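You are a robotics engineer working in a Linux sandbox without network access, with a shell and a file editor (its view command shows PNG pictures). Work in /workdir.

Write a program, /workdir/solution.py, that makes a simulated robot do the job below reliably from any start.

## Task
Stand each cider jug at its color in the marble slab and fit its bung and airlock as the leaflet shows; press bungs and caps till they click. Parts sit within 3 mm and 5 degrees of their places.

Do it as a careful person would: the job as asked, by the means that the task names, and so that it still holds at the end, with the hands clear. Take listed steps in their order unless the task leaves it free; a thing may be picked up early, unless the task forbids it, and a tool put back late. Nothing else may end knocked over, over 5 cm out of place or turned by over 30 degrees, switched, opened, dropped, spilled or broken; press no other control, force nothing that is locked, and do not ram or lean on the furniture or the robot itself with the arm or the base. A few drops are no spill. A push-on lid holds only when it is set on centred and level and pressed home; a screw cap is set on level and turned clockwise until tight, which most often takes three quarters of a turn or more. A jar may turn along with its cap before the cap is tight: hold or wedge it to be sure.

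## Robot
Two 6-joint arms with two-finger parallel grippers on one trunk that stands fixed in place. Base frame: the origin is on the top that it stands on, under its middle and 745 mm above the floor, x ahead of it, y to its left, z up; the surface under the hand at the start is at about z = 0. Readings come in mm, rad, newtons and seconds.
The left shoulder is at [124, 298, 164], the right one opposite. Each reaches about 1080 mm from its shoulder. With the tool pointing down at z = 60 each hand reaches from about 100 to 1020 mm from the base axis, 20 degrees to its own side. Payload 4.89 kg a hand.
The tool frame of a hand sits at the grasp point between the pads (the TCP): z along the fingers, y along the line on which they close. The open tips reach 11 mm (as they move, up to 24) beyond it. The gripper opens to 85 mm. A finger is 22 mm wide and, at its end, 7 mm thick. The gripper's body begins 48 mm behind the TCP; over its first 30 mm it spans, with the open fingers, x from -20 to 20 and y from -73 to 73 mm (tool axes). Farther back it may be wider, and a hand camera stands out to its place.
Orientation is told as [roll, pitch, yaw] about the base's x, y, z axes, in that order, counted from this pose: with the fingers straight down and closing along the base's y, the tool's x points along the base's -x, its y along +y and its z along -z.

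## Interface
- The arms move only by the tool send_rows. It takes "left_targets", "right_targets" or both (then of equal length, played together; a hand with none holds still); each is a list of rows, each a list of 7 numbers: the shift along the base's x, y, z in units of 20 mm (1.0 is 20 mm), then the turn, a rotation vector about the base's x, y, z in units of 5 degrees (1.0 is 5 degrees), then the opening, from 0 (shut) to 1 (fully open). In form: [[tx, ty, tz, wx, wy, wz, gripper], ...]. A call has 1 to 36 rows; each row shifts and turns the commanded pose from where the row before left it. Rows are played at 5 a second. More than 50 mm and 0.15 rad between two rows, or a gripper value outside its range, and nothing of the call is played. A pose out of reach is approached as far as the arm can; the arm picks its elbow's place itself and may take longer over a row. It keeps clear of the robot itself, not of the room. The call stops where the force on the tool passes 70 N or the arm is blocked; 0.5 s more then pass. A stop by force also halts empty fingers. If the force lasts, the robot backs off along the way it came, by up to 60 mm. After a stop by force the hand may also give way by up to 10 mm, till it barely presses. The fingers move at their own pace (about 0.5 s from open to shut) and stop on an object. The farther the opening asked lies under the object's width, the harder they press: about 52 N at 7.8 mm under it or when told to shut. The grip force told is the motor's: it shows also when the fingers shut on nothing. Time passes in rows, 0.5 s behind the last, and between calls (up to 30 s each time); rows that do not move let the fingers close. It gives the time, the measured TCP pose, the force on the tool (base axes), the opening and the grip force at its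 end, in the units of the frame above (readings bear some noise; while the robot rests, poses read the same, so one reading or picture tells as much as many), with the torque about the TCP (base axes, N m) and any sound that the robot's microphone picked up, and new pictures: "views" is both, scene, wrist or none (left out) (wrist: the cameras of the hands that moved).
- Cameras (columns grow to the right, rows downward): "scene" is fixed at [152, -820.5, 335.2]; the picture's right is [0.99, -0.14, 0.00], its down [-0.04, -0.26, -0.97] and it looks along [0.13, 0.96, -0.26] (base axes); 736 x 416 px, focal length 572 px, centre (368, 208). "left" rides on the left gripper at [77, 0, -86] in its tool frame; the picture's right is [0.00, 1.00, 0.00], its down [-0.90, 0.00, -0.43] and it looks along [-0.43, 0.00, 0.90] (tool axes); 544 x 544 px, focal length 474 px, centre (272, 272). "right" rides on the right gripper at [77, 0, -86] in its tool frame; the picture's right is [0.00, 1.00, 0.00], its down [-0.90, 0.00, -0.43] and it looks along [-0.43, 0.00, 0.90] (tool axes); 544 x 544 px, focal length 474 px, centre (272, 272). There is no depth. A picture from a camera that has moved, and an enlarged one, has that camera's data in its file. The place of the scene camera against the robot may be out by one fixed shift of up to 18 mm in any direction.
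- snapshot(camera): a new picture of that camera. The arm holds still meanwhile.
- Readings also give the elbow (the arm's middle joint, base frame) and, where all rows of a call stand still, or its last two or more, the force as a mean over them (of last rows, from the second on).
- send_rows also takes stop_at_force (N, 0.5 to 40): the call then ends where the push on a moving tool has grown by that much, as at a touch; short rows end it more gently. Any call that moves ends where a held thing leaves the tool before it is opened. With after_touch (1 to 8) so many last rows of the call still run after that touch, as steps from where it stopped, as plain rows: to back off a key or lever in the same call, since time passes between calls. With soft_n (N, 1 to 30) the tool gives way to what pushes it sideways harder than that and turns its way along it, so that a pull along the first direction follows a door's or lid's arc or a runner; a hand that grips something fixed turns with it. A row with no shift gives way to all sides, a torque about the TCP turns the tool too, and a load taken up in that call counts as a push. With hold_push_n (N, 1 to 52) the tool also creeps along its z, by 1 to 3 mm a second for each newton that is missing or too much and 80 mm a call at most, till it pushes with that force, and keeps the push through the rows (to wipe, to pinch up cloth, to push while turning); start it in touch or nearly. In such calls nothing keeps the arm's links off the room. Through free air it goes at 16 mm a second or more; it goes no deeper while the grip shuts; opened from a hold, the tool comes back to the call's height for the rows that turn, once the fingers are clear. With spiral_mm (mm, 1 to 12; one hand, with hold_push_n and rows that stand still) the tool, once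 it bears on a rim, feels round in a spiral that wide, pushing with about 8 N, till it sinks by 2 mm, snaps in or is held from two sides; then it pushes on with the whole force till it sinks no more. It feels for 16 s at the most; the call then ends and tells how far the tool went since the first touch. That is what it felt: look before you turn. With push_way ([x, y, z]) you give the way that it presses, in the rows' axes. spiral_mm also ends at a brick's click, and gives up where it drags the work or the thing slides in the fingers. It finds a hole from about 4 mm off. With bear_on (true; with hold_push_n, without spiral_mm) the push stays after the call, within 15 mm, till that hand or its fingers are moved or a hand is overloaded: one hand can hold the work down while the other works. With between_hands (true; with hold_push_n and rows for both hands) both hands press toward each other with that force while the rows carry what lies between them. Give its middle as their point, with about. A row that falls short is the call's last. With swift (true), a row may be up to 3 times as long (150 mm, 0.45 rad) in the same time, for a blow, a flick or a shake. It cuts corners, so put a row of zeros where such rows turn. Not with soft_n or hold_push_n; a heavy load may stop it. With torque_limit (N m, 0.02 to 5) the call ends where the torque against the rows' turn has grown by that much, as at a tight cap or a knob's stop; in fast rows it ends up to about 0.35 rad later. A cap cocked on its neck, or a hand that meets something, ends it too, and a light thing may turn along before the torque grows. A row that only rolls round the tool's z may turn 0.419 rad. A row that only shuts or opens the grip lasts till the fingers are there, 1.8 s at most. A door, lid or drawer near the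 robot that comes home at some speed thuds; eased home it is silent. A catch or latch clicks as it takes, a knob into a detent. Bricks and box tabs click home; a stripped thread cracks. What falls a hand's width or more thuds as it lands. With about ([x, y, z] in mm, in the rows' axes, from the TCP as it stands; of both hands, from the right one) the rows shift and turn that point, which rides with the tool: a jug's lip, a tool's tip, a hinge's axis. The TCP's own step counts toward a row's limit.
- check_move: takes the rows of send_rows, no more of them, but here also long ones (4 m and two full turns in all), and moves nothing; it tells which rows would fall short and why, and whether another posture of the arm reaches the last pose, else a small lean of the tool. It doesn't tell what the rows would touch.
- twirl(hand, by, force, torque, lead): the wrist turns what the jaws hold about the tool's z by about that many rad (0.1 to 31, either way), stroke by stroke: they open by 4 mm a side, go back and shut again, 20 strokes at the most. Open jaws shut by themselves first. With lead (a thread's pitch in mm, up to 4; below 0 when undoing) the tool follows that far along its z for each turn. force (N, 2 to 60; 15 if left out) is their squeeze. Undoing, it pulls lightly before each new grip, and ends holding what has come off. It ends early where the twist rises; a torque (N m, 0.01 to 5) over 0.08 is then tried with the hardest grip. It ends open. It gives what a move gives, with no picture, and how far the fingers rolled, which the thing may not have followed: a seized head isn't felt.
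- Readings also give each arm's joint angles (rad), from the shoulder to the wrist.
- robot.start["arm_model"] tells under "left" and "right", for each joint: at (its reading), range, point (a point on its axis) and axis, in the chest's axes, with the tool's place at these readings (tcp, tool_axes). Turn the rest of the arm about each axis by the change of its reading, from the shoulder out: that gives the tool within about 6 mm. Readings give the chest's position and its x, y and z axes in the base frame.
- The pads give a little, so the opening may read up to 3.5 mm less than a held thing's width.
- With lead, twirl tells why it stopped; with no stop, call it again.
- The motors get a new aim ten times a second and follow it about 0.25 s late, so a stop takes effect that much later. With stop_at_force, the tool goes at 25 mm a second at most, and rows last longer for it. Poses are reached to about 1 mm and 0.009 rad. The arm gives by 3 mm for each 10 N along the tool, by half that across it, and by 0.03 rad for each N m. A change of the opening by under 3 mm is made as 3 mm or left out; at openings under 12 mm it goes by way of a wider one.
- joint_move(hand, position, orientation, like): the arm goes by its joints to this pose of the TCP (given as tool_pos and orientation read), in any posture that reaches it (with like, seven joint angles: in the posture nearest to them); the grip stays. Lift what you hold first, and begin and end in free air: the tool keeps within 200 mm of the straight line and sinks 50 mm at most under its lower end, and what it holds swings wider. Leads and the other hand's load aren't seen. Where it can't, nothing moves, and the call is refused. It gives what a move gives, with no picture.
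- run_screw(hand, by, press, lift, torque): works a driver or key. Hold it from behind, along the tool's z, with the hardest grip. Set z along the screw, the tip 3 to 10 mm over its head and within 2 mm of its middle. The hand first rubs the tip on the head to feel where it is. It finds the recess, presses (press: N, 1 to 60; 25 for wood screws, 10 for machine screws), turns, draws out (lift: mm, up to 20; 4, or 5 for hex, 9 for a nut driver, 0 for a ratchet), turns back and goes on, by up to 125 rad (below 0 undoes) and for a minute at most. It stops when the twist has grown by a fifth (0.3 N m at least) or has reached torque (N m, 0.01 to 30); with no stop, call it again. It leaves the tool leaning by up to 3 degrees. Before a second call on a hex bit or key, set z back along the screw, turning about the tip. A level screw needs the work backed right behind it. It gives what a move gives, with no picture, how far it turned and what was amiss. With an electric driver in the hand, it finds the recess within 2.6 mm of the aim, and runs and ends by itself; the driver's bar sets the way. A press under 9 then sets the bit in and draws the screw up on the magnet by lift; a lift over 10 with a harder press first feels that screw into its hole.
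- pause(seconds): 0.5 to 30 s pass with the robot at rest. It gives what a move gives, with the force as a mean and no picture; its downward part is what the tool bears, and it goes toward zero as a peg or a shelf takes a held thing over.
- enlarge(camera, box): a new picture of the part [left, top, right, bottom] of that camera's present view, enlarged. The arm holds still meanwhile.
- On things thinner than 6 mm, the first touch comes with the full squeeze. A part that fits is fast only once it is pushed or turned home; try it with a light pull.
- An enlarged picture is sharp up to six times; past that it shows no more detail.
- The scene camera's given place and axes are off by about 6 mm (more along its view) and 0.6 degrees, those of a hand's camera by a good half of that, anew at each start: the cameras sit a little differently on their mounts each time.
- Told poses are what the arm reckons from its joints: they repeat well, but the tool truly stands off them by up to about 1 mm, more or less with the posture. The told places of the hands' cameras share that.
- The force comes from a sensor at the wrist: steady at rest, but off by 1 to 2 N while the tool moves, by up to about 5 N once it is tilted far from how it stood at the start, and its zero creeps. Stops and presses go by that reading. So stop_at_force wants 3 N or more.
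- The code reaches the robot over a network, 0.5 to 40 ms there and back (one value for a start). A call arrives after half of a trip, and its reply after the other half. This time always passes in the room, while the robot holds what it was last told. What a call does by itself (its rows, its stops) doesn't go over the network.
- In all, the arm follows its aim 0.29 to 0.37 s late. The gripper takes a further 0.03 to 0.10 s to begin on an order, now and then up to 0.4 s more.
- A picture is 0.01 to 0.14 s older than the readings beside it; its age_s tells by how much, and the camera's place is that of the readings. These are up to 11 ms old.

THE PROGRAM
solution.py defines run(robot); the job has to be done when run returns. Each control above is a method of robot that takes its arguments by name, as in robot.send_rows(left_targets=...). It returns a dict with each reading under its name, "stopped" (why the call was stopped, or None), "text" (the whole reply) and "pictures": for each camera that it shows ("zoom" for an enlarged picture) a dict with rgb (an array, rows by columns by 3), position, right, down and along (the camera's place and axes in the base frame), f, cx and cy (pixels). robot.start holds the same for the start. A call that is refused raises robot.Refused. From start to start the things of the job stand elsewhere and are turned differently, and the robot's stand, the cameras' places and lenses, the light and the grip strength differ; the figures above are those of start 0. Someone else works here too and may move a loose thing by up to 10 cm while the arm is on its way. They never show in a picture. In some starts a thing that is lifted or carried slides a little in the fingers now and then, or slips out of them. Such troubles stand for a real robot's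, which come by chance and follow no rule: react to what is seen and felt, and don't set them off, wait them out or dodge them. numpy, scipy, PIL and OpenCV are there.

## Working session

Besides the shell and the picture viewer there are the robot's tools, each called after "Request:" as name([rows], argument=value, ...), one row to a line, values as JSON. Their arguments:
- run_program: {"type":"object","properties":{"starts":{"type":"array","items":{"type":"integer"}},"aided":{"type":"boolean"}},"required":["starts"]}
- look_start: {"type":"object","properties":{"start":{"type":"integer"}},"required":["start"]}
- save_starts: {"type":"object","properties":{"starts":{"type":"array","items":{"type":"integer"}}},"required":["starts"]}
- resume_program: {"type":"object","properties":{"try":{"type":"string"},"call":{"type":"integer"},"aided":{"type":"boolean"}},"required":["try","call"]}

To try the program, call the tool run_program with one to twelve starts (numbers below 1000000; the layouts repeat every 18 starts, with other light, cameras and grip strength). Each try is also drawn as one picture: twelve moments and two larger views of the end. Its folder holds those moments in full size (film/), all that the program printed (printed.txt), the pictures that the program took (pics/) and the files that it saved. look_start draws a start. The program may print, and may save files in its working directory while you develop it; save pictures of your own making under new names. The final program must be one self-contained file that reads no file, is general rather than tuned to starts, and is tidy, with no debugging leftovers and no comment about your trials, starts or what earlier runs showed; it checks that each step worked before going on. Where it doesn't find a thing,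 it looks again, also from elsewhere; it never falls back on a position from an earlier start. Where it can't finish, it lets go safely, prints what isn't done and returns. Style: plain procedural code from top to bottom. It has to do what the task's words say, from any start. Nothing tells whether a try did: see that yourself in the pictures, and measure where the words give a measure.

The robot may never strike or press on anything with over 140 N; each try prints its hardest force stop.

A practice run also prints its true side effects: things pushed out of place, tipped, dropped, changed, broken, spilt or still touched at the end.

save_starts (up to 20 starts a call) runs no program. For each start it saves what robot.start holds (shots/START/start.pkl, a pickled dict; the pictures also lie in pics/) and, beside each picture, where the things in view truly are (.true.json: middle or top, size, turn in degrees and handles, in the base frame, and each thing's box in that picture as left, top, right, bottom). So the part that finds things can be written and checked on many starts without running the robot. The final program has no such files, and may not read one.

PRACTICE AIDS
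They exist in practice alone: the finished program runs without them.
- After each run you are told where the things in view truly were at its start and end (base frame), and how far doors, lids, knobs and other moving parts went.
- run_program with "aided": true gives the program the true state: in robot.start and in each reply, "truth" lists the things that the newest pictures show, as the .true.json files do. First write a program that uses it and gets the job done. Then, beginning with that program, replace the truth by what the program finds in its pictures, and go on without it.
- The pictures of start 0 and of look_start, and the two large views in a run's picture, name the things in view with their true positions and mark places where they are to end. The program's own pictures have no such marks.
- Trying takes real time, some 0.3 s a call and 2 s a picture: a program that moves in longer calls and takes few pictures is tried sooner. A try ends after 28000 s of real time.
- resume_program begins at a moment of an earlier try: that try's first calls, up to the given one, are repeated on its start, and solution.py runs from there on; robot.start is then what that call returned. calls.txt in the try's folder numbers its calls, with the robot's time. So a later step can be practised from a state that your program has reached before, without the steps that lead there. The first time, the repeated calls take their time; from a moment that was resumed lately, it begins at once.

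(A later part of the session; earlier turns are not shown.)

View /workdir/pics/m0.png

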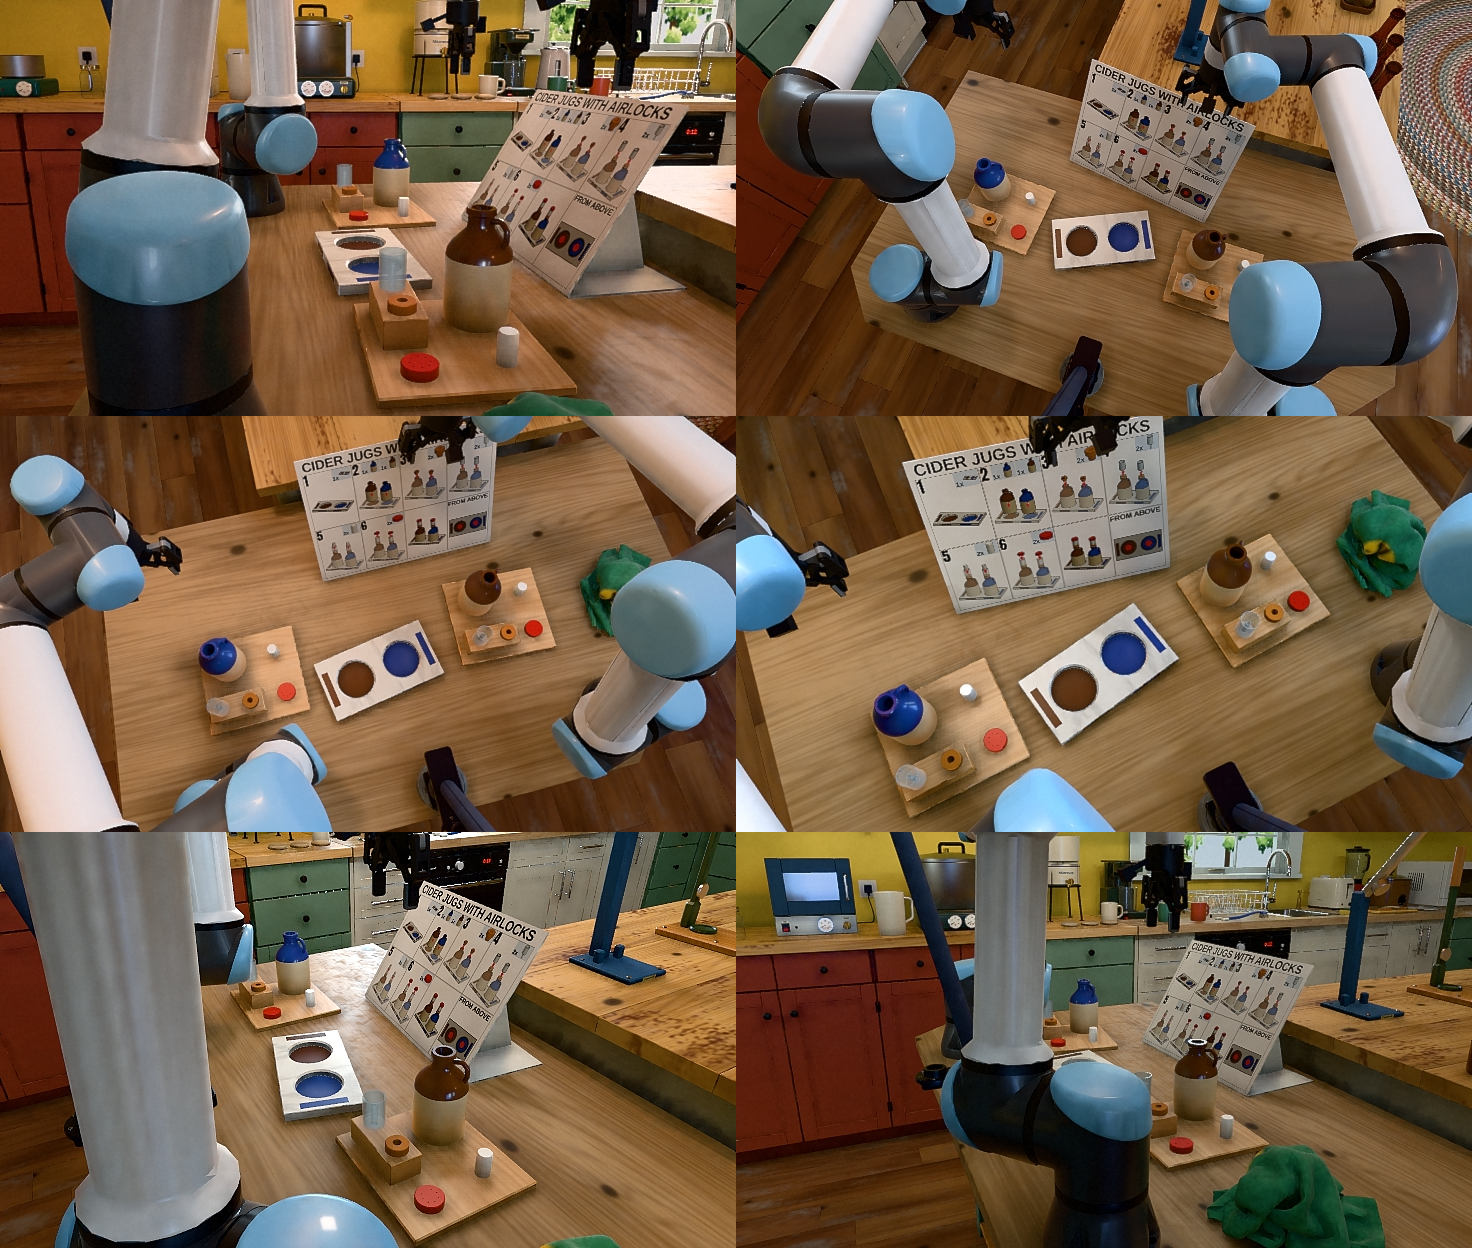

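View /workdir/pics/m1.png

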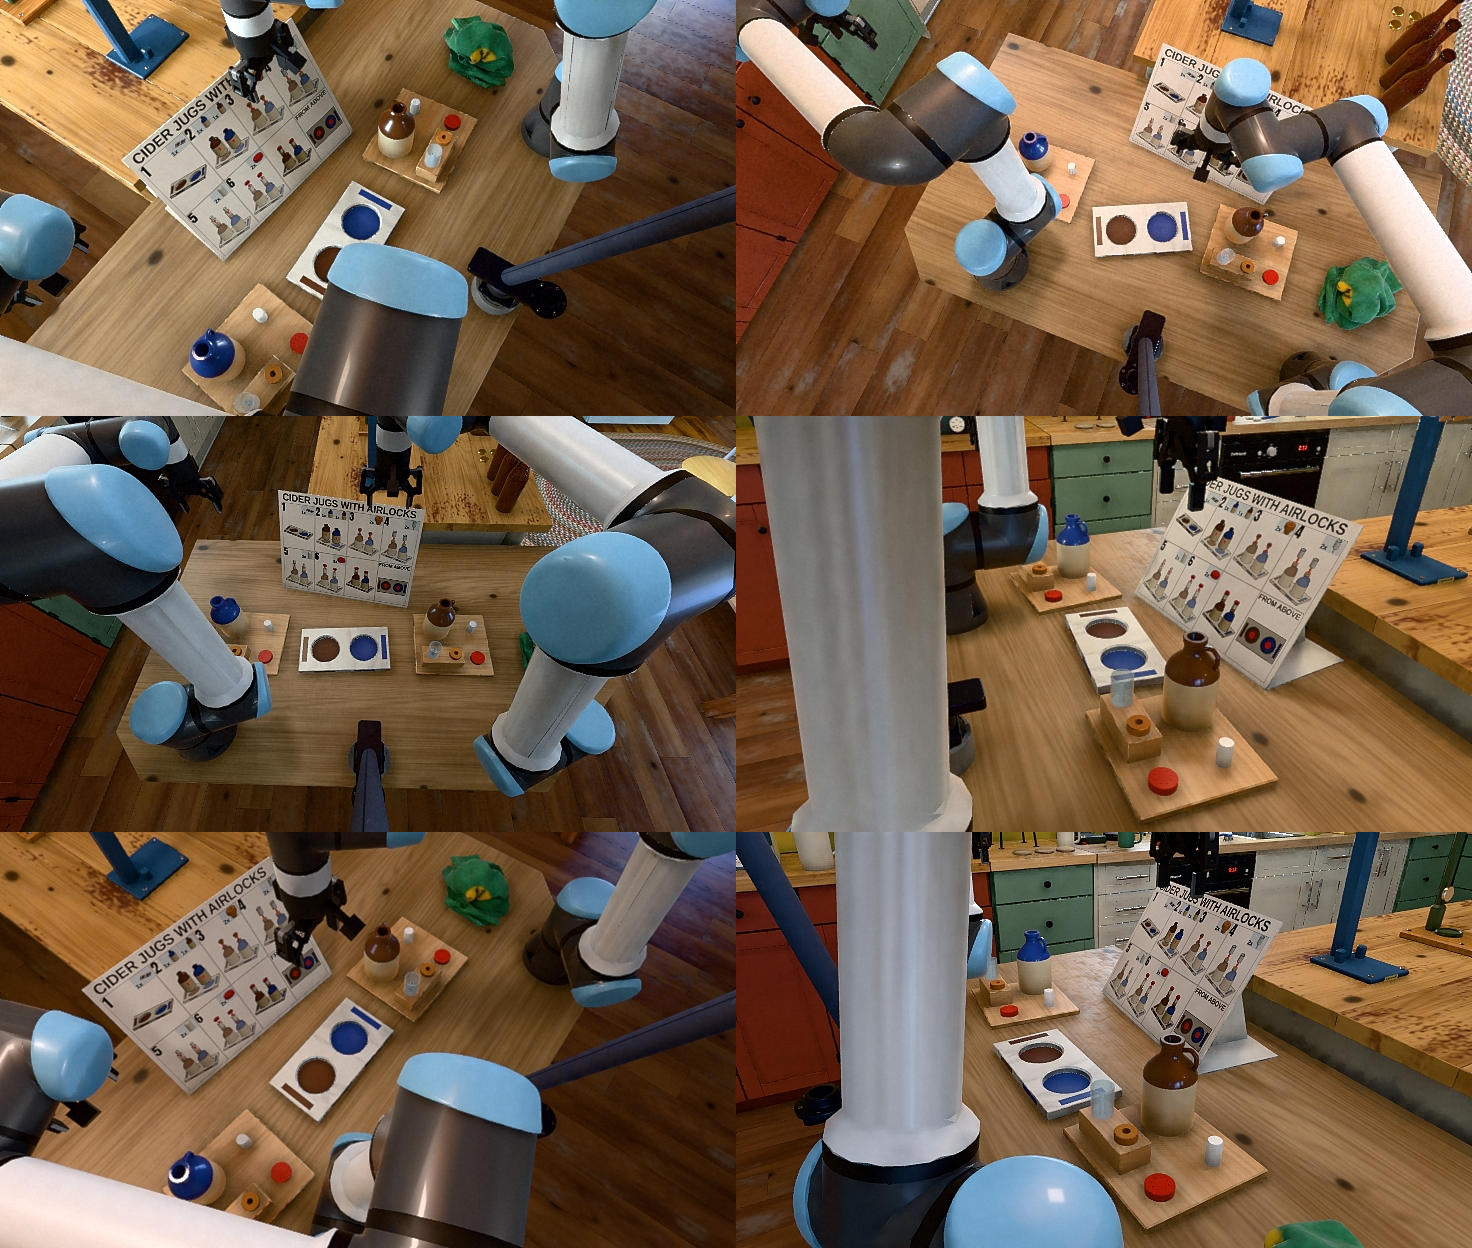

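View /workdir/pics/m2.png

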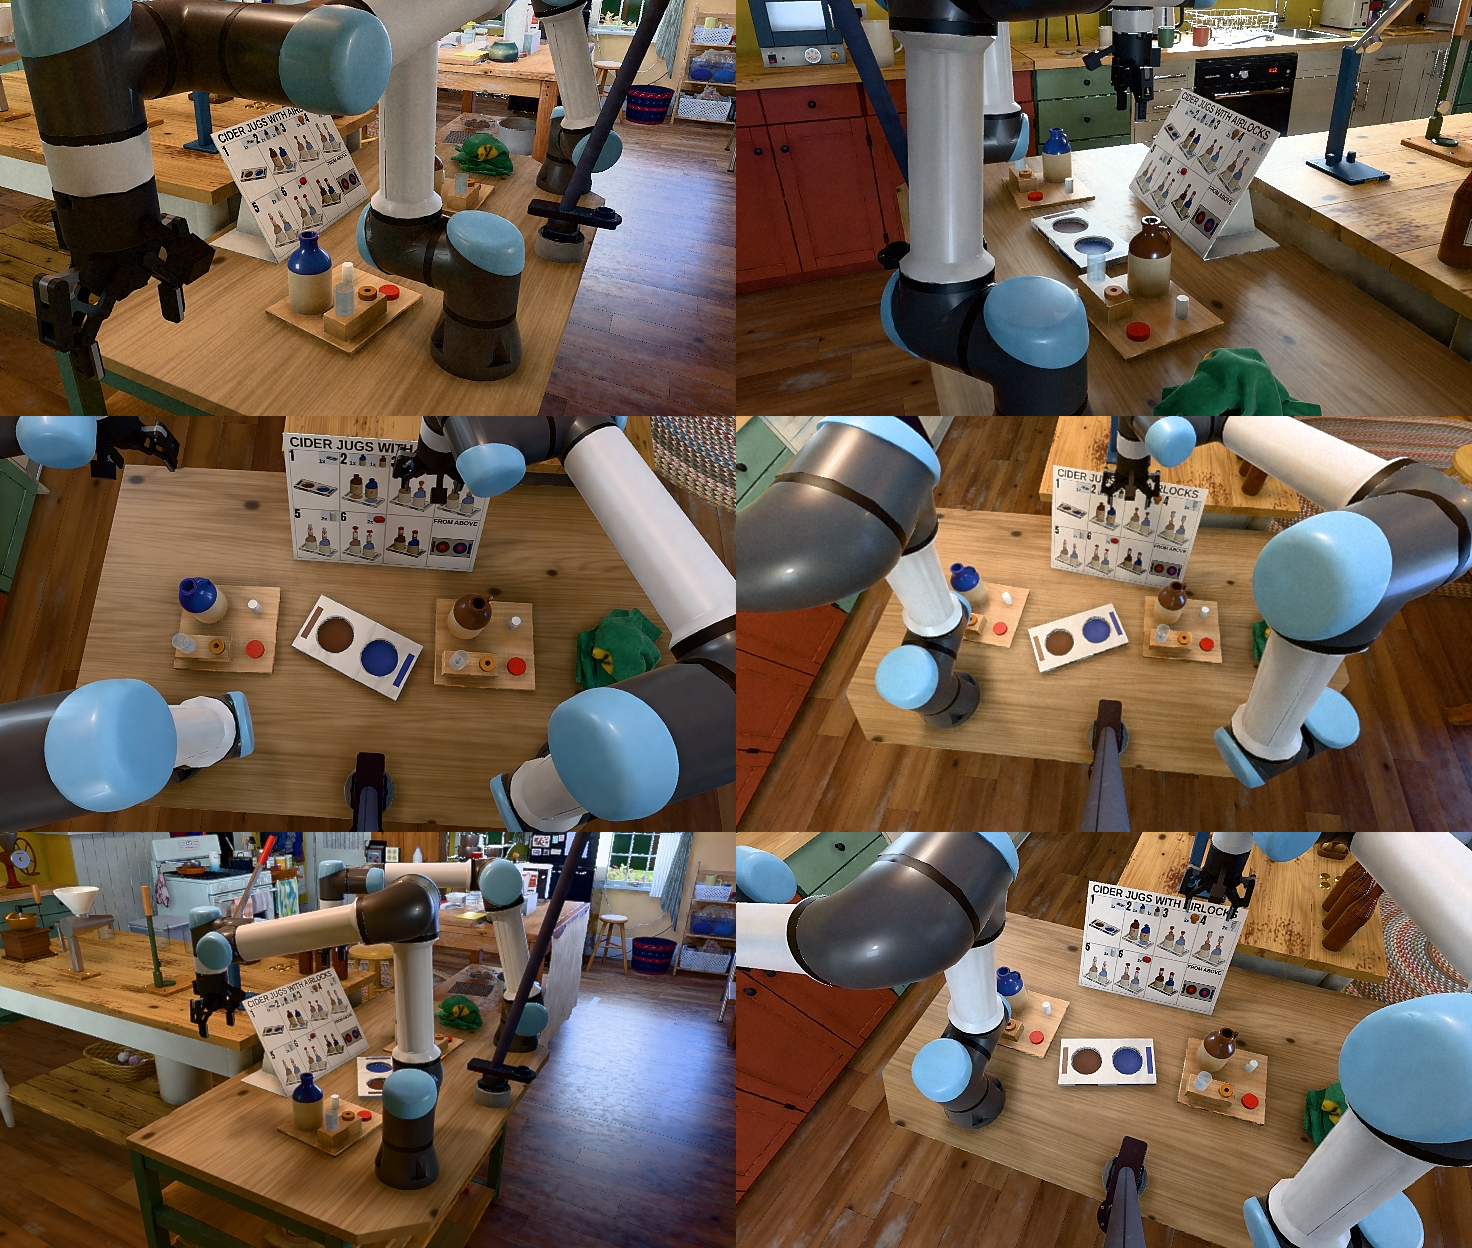

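```bash
cd /workdir; cat > lib0.py <<'E'
import numpy as np, cv2, pickle
from scipy.spatial.transform import Rotation as Rot
R0=np.diag([-1.,1.,-1.])
S={}
def note(r):
    S['r']=r
    return r
def pose(h):
    r=S['r']
    return np.array(r[h+'_tool_pos'],float), Rot.from_euler('xyz',r[h+'_orientation']).as_matrix()@R0
def ori(yaw=0,pitch=0,roll=0):
    # degrees; pitch about the turned y
    return (Rot.from_euler('z',yaw,degrees=True)*Rot.from_euler('y',pitch,degrees=True)*Rot.from_euler('x',roll,degrees=True)).as_matrix()@R0
def rows_to(p0,Ra,p1,Rb,g,step=40,ang=0.13):
    d=np.array(p1,float)-p0
    w=Rot.from_matrix(Rb@Ra.T).as_rotvec()
    n=int(max(1,np.ceil(np.linalg.norm(d)/step),np.ceil(np.linalg.norm(w)/ang)))
    return [[*map(float,d/n/20),*map(float,np.degrees(w)/n/5),float(g)]]*n
def go(robot,h,p,R,g=1,step=40,views='none',**kw):
    p0,Ra=pose(h)
    rows=rows_to(p0,Ra,p,R,g,step)
    while rows:
        r=note(robot.send_rows(**{h+'_targets':rows[:36]},views=views if len(rows)<=36 else 'none',**kw))
        rows=rows[36:]
        if r['stopped']: print('stopped',r['stopped']); break
    return r
E
cat lib0.py > solution.py; cat >> solution.py <<'E'
def run(robot):
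    note(robot.start)
    print(robot.start.keys())
    h='right'
    p,R=pose(h)
    go(robot,h,[p[0],p[1],380],R)
    r=go(robot,h,[330,60,330],ori(0,-30),views='wrist')
    print(r['text']); print(r.keys()); print(r.get('truth'))
    for box in ([40,60,300,320],[250,60,510,320],[40,220,300,480],[250,220,510,480]):
        r=robot.enlarge(camera=h,box=box)
        print({k:(v if k!='rgb' else v.shape) for k,v in r['pictures']['zoom'].items()})
    print(r['text']); print(r.keys())
    r=go(robot,h,[300,60,300],ori(0,20),views='wrist')
    r=go(robot,h,[320,-240,280],ori(0,20),views='wrist')
    r=go(robot,h,[270,-240,170],ori(0,0),views='wrist')
    r=go(robot,h,[270,-240,300],ori(0,0))
    h='left'
    r=go(robot,h,[320,350,300],ori(0,20),views='wrist')
    print(r['text'])
E
```

```text
(no output)
```

Request:
run_program(starts=[0], aided=true)

```text
start 0: the program ran to its end; ended at 13 s after 11 calls; force stops 0; side effects: none; picture: runs/003_start0/film.png
truly, at the start (base frame, mm): marble jug slab middle [269.0, 53.0, 9.0], turned -85.0 degrees; brown stoneware jug middle [370.0, -196.0, 83.0], turned -55.0 degrees; airlock chamber middle [270.0, -172.0, 55.0], turned -90.0 degrees; airlock float middle [370.0, -300.0, 31.0], turned -90.0 degrees; blue stoneware jug middle [367.0, 395.0, 83.0], turned -50.0 degrees; airlock chamber middle [265.0, 410.0, 55.0], turned -85.0 degrees; airlock float middle [375.0, 291.0, 31.0], turned -85.0 degrees; rubber bung middle [270.0, -235.0, 46.0], turned -90.0 degrees; airlock cap middle [275.0, -308.0, 18.0], turned -90.0 degrees; rubber bung middle [270.0, 348.0, 46.0], turned -85.0 degrees; airlock cap middle [281.0, 275.0, 18.0], turned -85.0 degrees; airlock leaflet middle [608.0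, 93.0, 133.0], turned -86.0 degrees; brown jug board middle [325.0, -240.0, 24.0], turned -90.0 degrees; blue jug board middle [326.0, 347.0, 24.0], turned -85.0 degrees
truly, at the end (base frame, mm): marble jug slab middle [269.0, 53.0, 9.0], turned -85.0 degrees; brown stoneware jug middle [370.0, -196.0, 83.0], turned -55.0 degrees; airlock chamber middle [270.0, -172.0, 55.0], turned -90.0 degrees; airlock float middle [370.0, -300.0, 31.0], turned -90.0 degrees; blue stoneware jug middle [367.0, 395.0, 83.0], turned -50.0 degrees; airlock chamber middle [265.0, 410.0, 55.0], turned -85.0 degrees; airlock float middle [375.0, 291.0, 31.0], turned -85.0 degrees; rubber bung middle [270.0, -235.0, 46.0], turned -90.0 degrees; airlock cap middle [275.0, -308.0, 18.0], turned -90.0 degrees; rubber bung middle [270.0, 348.0, 46.0], turned -85.0 degrees; airlock cap middle [281.0, 275.0, 18.0], turned -85.0 degrees; blue jug board middle [326.0, 347.0, 24.0], turned -85.0 degrees; brown jug board middle [325.0, -240.0, 24.0], turned -90.0 degrees; small green t-shirt middle [317.0, -526.0, 32.0], its own corners (two of the hem, then the upper outer ends) [[241.0, -531.0, 2.0], [311.0, -523.0, 1.0], [370.0, -620.0, 1.0], [264.0, -456.0, 1.0]], the middle of its top edge [409.0, -552.0, 2.0], 20% lying open; airlock leaflet middle [608.0, 93.0, 133.0], turned -86.0 degrees
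2.0, 60.0]}, {'name': 'airlock cap', 'centre': [281.0, 275.0, 18.0], 'size': [40.0, 40.0, 12.0], 'yaw': -85.0, 'tilt': 0, 'foot_top_z': [12.0, 24.0]}, {'name': 'airlock leaflet', 'centre': [608.0, 93.0, 133.0], 'size': [420.0, 193.0, 265.0], 'yaw': -86.0, 'tilt': 0, 'foot_top_z': [0.0, 265.0]}, {'name': 'blue jug board', 'centre': [326.0, 347.0, 24.0], 'size': [220.0, 200.0, 48.0], 'yaw': -85.0, 'tilt': 0, 'foot_top_z': [0.0, 48.0]}, {'name': 'brown jug board', 'centre': [325.0, -240.0, 24.0], 'size': [220.0, 200.0, 48.0], 'yaw': -90.0, 'tilt': 0, 'foot_top_z': [0.0, 48.0]}]
{'position': array([219.5,  60.8, 366.3]), 'right': array([ 0.002,  1.   , -0.003]), 'down': array([0.5635, 0.0014, 0.8261]), 'along': array([ 0.8261, -0.0034, -0.5635]), 'f': 992.6, 'cx': 485.4, 'cy': 443.6, 'age_s': 0.018, 'rgb': (544, 544, 3)}
{'position': array([219.5,  60.8, 366.4]), 'right': array([ 0.0017,  1.    , -0.0028]), 'down': array([0.5639, 0.0014, 0.8259]), 'along': array([ 0.8258, -0.003 , -0.5639]), 'f': 992.6, 'cx': 46.0, 'cy': 443.6, 'age_s': 0.035, 'rgb': (544, 544, 3)}
{'position': array([219.5,  60.7, 366.4]), 'right': array([ 0.0016,  1.    , -0.0027]), 'down': array([0.5641, 0.0013, 0.8257]), 'along': array([ 0.8257, -0.0028, -0.5641]), 'f': 992.6, 'cx': 485.4, 'cy': 108.8, 'age_s': 0.042, 'rgb': (544, 544, 3)}
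{'position': array([219.6,  60.6, 366.5]), 'right': array([ 0.0015,  1.    , -0.0025]), 'down': array([0.5643, 0.0013, 0.8255]), 'along': array([ 0.8255, -0.0026, -0.5643]), 'f': 992.6, 'cx': 46.0, 'cy': 108.8, 'age_s': 0.015, 'rgb': (544, 544, 3)}
2.09 times; it has an f, cx and cy of its own
dict_keys(['stopped', 'text', '2.09 times; it has an f, cx and cy of its own', 'truth', 'pictures'])
t: 13.0
left_tool_pos: [319.7, 350.4, 300.0]
left_orientation: [0.002, 0.346, -0.002]
left_ft_force: [0.8, 0.0, -0.1]
left_ft_torque: [-0.01, 0.07, 0.02]
left_gripper_width: 85.2
left_finger_force: 0.1
left_joint angles: [-0.192, -0.396, 0.0, 1.955, 1.218, 1.637, -0.183]
left_elbow: [-99.9, 381.9, 556.1]
right_tool_pos: [269.6, -239.6, 299.8]
right_orientation: [0.001, -0.003, 0.002]
right_ft_force: [0.2, 0.6, 0.2]
right_ft_torque: [-0.06, 0.02, -0.01]
right_gripper_width: 85.2
right_finger_force: 0.1
right_joint angles: [0.204, -0.628, 0.0, 2.114, 1.489, 1.571, 0.202]
right_elbow: [-186.1, -463.9, 507.9]
left joints allow a turn about the tool's z of: [2.793, -3.142]
chest position: [-0.1, 0.1, 164.0]
chest axes: [[1.0, 0.0, 0.0], [0.0, 1.0, 0.0], [0.0, 0.0, 1.0]]
```

```bash
cd /workdir; ls runs/003_start0 runs/003_start0/*; cat runs/003_start0/calls.txt | cut -c1-200; cut -c1-300 runs/003_start0/printed.txt | head -40
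cat > mont.py <<'E'
import sys
from PIL import Image, ImageDraw
out=sys.argv[1]; cols=int(sys.argv[2]); fs=sys.argv[3:]
ims=[Image.open(f).convert('RGB') for f in fs]
w=max(i.width for i in ims); h=max(i.height for i in ims)
M=Image.new('RGB',(w*cols,h*((len(ims)+cols-1)//cols)))
for k,i in enumerate(ims):
    ImageDraw.Draw(i).text((3,3),fs[k].split('/')[-1],fill=(0,255,0))
    M.paste(i,((k%cols)*w,(k//cols)*h))
M.save(out)
E
```

```text
runs/003_start0/calls.txt
runs/003_start0/film.png
runs/003_start0/printed.txt
runs/003_start0/solution.py

runs/003_start0:
calls.txt
film
film.png
pics
printed.txt
solution.py

runs/003_start0/film:
00_0s.png
01_0s.png
02_6s.png
03_6s.png
04_6s.png
05_6s.png
06_11s.png
07_11s.png
08_11s.png
09_11s.png
10_13s.png
11_13s.png

runs/003_start0/pics:
000_left.json
000_left.png
000_right.json
000_right.png
000_scene.json
000_scene.png
002_right.json
002_right.png
003_zoom.json
003_zoom.png
004_zoom.json
004_zoom.png
005_zoom.json
005_zoom.png
006_zoom.json
006_zoom.png
007_right.json
007_right.png
009_right.json
009_right.png
010_right.json
010_right.png
013_left.json
013_left.png
1 1.2 s send_rows
2 3.5 s send_rows
3 3.5 s enlarge
4 3.6 s enlarge
5 3.6 s enlarge
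6 3.6 s enlarge
7 5.7 s send_rows
8 7.9 s send_rows
9 9.3 s send_rows
10 10.8 s send_rows
11 13.0 s send_rows
dict_keys(['stopped', 'text', 't', 'left_tool_pos', 'left_orientation', 'left_ft_force', 'left_ft_torque', 'left_gripper_width', 'left_finger_force', 'left_joint angles', 'left_elbow', 'right_tool_pos', 'right_orientation', 'right_ft_force', 'right_ft_torque', 'right_gripper_width', 'right_finger_fo
t: 3.5
left_tool_pos: [547.9, 523.9, 298.7]
left_orientation: [0.0, 0.0, 0.0]
left_ft_force: [-0.2, -0.2, 0.1]
left_ft_torque: [0.01, -0.05, 0.0]
left_gripper_width: 85.2
left_finger_force: 0.1
left_joint angles: [-0.482, -0.019, 0.0, 1.714, 1.693, 1.571, -0.482]
left_elbow: [56.0, 410.0, 589.1]
right_tool_pos: [329.3, 60.0, 329.9]
right_orientation: [-0.003, -0.527, -0.002]
right_ft_force: [-0.7, -0.7, 0.8]
right_ft_torque: [0.11, -0.05, 0.06]
right_gripper_width: 85.2
right_finger_force: 0.1
right_joint angles: [1.004, 0.014, 0.0, 1.761, 2.073, 2.012, 0.939]
right_elbow: [56.9, -410.8, 588.8]
right joints allow a turn about the tool's z of: [2.094, -3.84]
chest position: [-0.1, 0.1, 164.0]
chest axes: [[1.0, 0.0, 0.0], [0.0, 1.0, 0.0], [0.0, 0.0, 1.0]]
dict_keys(['stopped', 'text', 't', 'left_tool_pos', 'left_orientation', 'left_ft_force', 'left_ft_torque', 'left_gripper_width', 'left_finger_force', 'left_joint angles', 'left_elbow', 'right_tool_pos', 'right_orientation', 'right_ft_force', 'right_ft_torque', 'right_gripper_width', 'right_finger_fo
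[{'name': 'marble jug slab', 'centre': [269.0, 53.0, 9.0], 'size': [260.0, 136.0, 18.0], 'yaw': -85.0, 'tilt': 0, 'foot_top_z': [0.0, 18.0]}, {'name': 'brown stoneware jug', 'centre': [370.0, -196.0, 83.0], 'size': [82.0, 80.0, 142.0], 'yaw': -55.0, 'tilt': 0, 'foot_top_z': [12.0, 154.0]}, {'name': 
{'position': array([219.5,  60.8, 366.3]), 'right': array([ 0.002,  1.   , -0.003]), 'down': array([0.5635, 0.0014, 0.8261]), 'along': array([ 0.8261, -0.0034, -0.5635]), 'f': 992.6, 'cx': 485.4, 'cy': 443.6, 'age_s': 0.018, 'rgb': (544, 544, 3)}
{'position': array([219.5,  60.8, 366.4]), 'right': array([ 0.0017,  1.    , -0.0028]), 'down': array([0.5639, 0.0014, 0.8259]), 'along': array([ 0.8258, -0.003 , -0.5639]), 'f': 992.6, 'cx': 46.0, 'cy': 443.6, 'age_s': 0.035, 'rgb': (544, 544, 3)}
{'position': array([219.5,  60.7, 366.4]), 'right': array([ 0.0016,  1.    , -0.0027]), 'down': array([0.5641, 0.0013, 0.8257]), 'along': array([ 0.8257, -0.0028, -0.5641]), 'f': 992.6, 'cx': 485.4, 'cy': 108.8, 'age_s': 0.042, 'rgb': (544, 544, 3)}
{'position': array([219.6,  60.6, 366.5]), 'right': array([ 0.0015,  1.    , -0.0025]), 'down': array([0.5643, 0.0013, 0.8255]), 'along': array([ 0.8255, -0.0026, -0.5643]), 'f': 992.6, 'cx': 46.0, 'cy': 108.8, 'age_s': 0.015, 'rgb': (544, 544, 3)}
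2.09 times; it has an f, cx and cy of its own
dict_keys(['stopped', 'text', '2.09 times; it has an f, cx and cy of its own', 'truth', 'pictures'])
t: 13.0
left_tool_pos: [319.7, 350.4, 300.0]
left_orientation: [0.002, 0.346, -0.002]
left_ft_force: [0.8, 0.0, -0.1]
left_ft_torque: [-0.01, 0.07, 0.02]
left_gripper_width: 85.2
left_finger_force: 0.1
left_joint angles: [-0.192, -0.396, 0.0, 1.955, 1.218, 1.637, -0.183]
left_elbow: [-99.9, 381.9, 556.1]
right_tool_pos: [269.6, -239.6, 299.8]
right_orientation: [0.001, -0.003, 0.002]
```

```bash
cd /workdir; P=runs/003_start0/pics; python3 mont.py pics/a.png 2 $P/003_zoom.png $P/004_zoom.png $P/005_zoom.png $P/006_zoom.png; python3 -c "
from PIL import Image
Image.open('pics/a.png').rotate(180).resize((1500,1500),Image.LANCZOS).save('pics/a.png')"; python3 mont.py pics/b.png 2 $P/007_right.png $P/009_right.png $P/010_right.png $P/013_left.png
```

```text
(no output)
```

View /workdir/pics/a.png

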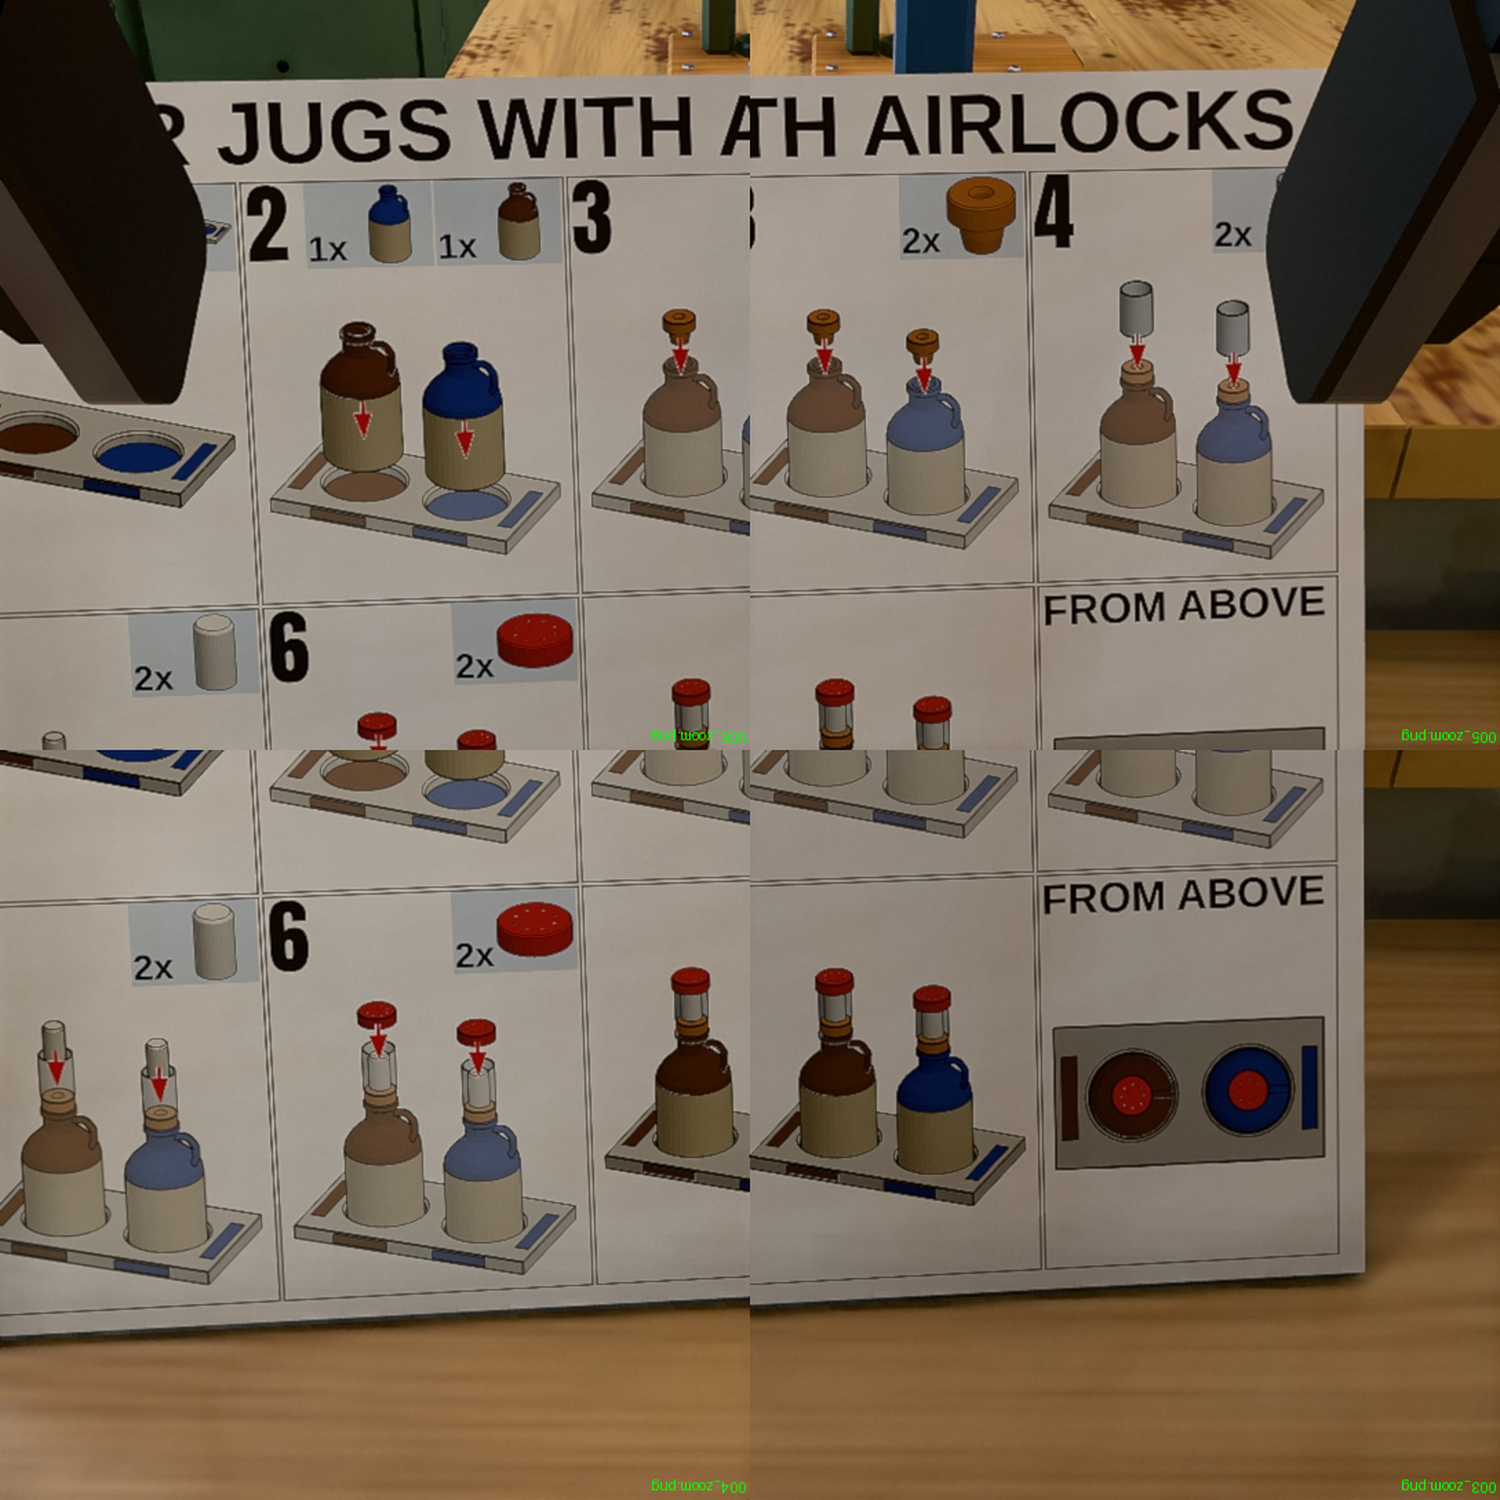

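View /workdir/pics/b.png

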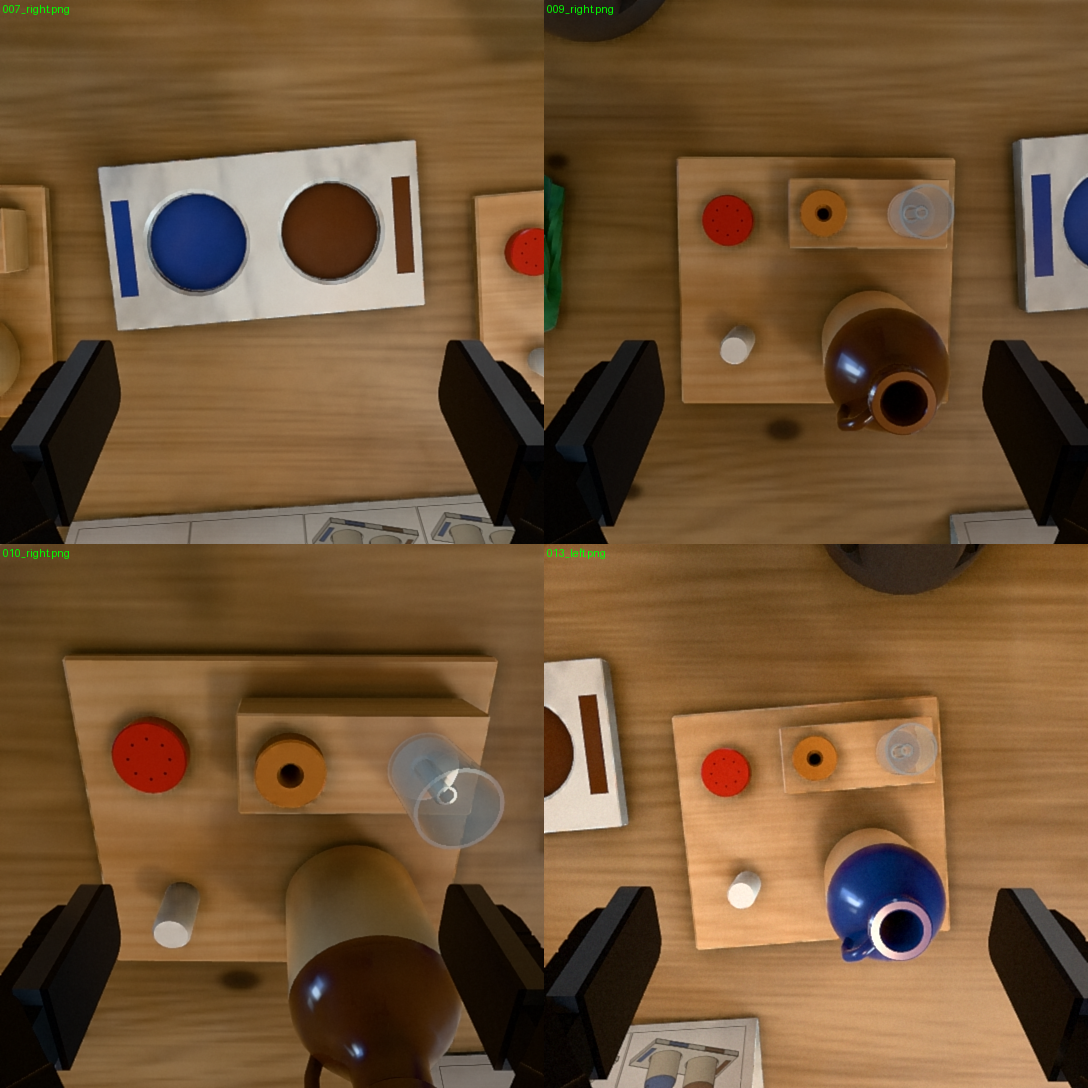

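```bash
cd /workdir
cat lib0.py > solution.py; cat >> solution.py <<'E'
def run(robot):
    note(robot.start)
    robot.enlarge(camera='scene',box=[400,195,560,345])
    robot.enlarge(camera='scene',box=[440,195,530,265])
    robot.enlarge(camera='scene',box=[340,235,460,325])
    h='right'
    p,R=pose(h)
    go(robot,h,[p[0],p[1],380],R)
    go(robot,h,[330,-200,330],ori(0,0))
    r=go(robot,h,[270+30,-172,150],ori(0,25.5),views='wrist')
    robot.enlarge(camera=h,box=[150,150,394,394])
    r=go(robot,h,[270+30,-235,130],ori(0,25.5),views='wrist')
    robot.enlarge(camera=h,box=[150,150,394,394])
    go(robot,h,[300,-235,230],ori(0,25.5))
    r=go(robot,h,[370+30,-196,230],ori(0,25.5),views='wrist')
    robot.enlarge(camera=h,box=[150,150,394,394])
    go(robot,h,[300,0,230],ori(0,25.5))
    r=go(robot,h,[274+30,0,130],ori(0,25.5),views='wrist')
    r=go(robot,h,[274,0,130],ori(0,0),views='wrist')
    robot.enlarge(camera=h,box=[150,100,394,344])
    r=go(robot,h,[274,0,200],ori(0,0))
    r=go(robot,h,[330,-40,200],ori(-80,-45),views='wrist')
    r=go(robot,h,[350,-90,130],ori(-80,-60),views='wrist')
    print(r['text'])
E
```

```text
(no output)
```

Request:
run_program(starts=[0], aided=true)

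```text
start 0: the program ran to its end; ended at 19 s after 19 calls; force stops 0; side effects: none; picture: runs/004_start0/film.png
truly, at the start (base frame, mm): marble jug slab middle [269.0, 53.0, 9.0], turned -85.0 degrees; brown stoneware jug middle [370.0, -196.0, 83.0], turned -55.0 degrees; airlock chamber middle [270.0, -172.0, 55.0], turned -90.0 degrees; airlock float middle [370.0, -300.0, 31.0], turned -90.0 degrees; blue stoneware jug middle [367.0, 395.0, 83.0], turned -50.0 degrees; airlock chamber middle [265.0, 410.0, 55.0], turned -85.0 degrees; airlock float middle [375.0, 291.0, 31.0], turned -85.0 degrees; rubber bung middle [270.0, -235.0, 46.0], turned -90.0 degrees; airlock cap middle [275.0, -308.0, 18.0], turned -90.0 degrees; rubber bung middle [270.0, 348.0, 46.0], turned -85.0 degrees; airlock cap middle [281.0, 275.0, 18.0], turned -85.0 degrees; airlock leaflet middle [608.0, 93.0, 133.0], turned -86.0 degrees; brown jug board middle [325.0, -240.0, 24.0], turned -90.0 degrees; blue jug board middle [326.0, 347.0, 24.0], turned -85.0 degrees
truly, at the end (base frame, mm): marble jug slab middle [269.0, 53.0, 9.0], turned -85.0 degrees; brown stoneware jug middle [370.0, -196.0, 83.0], turned -55.0 degrees; airlock chamber middle [270.0, -172.0, 55.0], turned -90.0 degrees; airlock float middle [370.0, -300.0, 31.0], turned -90.0 degrees; blue stoneware jug middle [367.0, 395.0, 83.0], turned -50.0 degrees; airlock chamber middle [265.0, 410.0, 55.0], turned -85.0 degrees; airlock float middle [375.0, 291.0, 31.0], turned -85.0 degrees; rubber bung middle [270.0, -235.0, 46.0], turned -90.0 degrees; airlock cap middle [275.0, -308.0, 18.0], turned -90.0 degrees; rubber bung middle [270.0, 348.0, 46.0], turned -85.0 degrees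; airlock cap middle [281.0, 275.0, 18.0], turned -85.0 degrees; brown jug board middle [325.0, -240.0, 24.0], turned -90.0 degrees; airlock leaflet middle [608.0, 93.0, 133.0], turned -86.0 degrees; blue jug board middle [326.0, 347.0, 24.0], turned -85.0 degrees; small green t-shirt middle [317.0, -526.0, 32.0], its own corners (two of the hem, then the upper outer ends) [[241.0, -531.0, 2.0], [311.0, -523.0, 1.0], [370.0, -620.0, 1.0], [264.0, -456.0, 1.0]], the middle of its top edge [409.0, -552.0, 2.0], 20% lying open
t: 18.6
left_tool_pos: [548.0, 523.8, 298.8]
left_orientation: [0.0, 0.0, 0.0]
left_ft_force: [0.0, -0.2, 0.3]
left_ft_torque: [0.02, -0.02, 0.0]
left_gripper_width: 85.2
left_finger_force: 0.0
left_joint angles: [-0.482, -0.019, 0.0, 1.714, 1.693, 1.571, -0.482]
left_elbow: [56.0, 410.0, 589.1]
right_tool_pos: [350.6, -90.8, 129.6]
right_orientation: [-0.004, -1.052, -1.393]
right_ft_force: [0.6, -0.9, -1.8]
right_ft_torque: [-0.14, -0.02, -0.07]
right_gripper_width: 85.2
right_finger_force: 0.1
right_joint angles: [0.901, 0.459, 0.0, 1.707, 1.304, 2.278, 2.63]
right_elbow: [171.0, -268.1, 545.1]
right joints allow a turn about the tool's z of: [0.349, -5.585]
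chest position: [-0.1, 0.1, 164.0]
chest axes: [[1.0, 0.0, 0.0], [0.0, 1.0, 0.0], [0.0, 0.0, 1.0]]
```

```bash
cd /workdir; P=runs/004_start0/pics; ls $P | grep png; python3 mont.py pics/a.png 3 $(ls $P/*.png | grep -v 000_)
```

```text
000_left.png
000_right.png
000_scene.png
001_zoom.png
002_zoom.png
003_zoom.png
006_right.png
008_zoom.png
009_right.png
010_zoom.png
012_right.png
013_zoom.png
016_right.png
017_right.png
018_zoom.png
020_right.png
022_right.png
```

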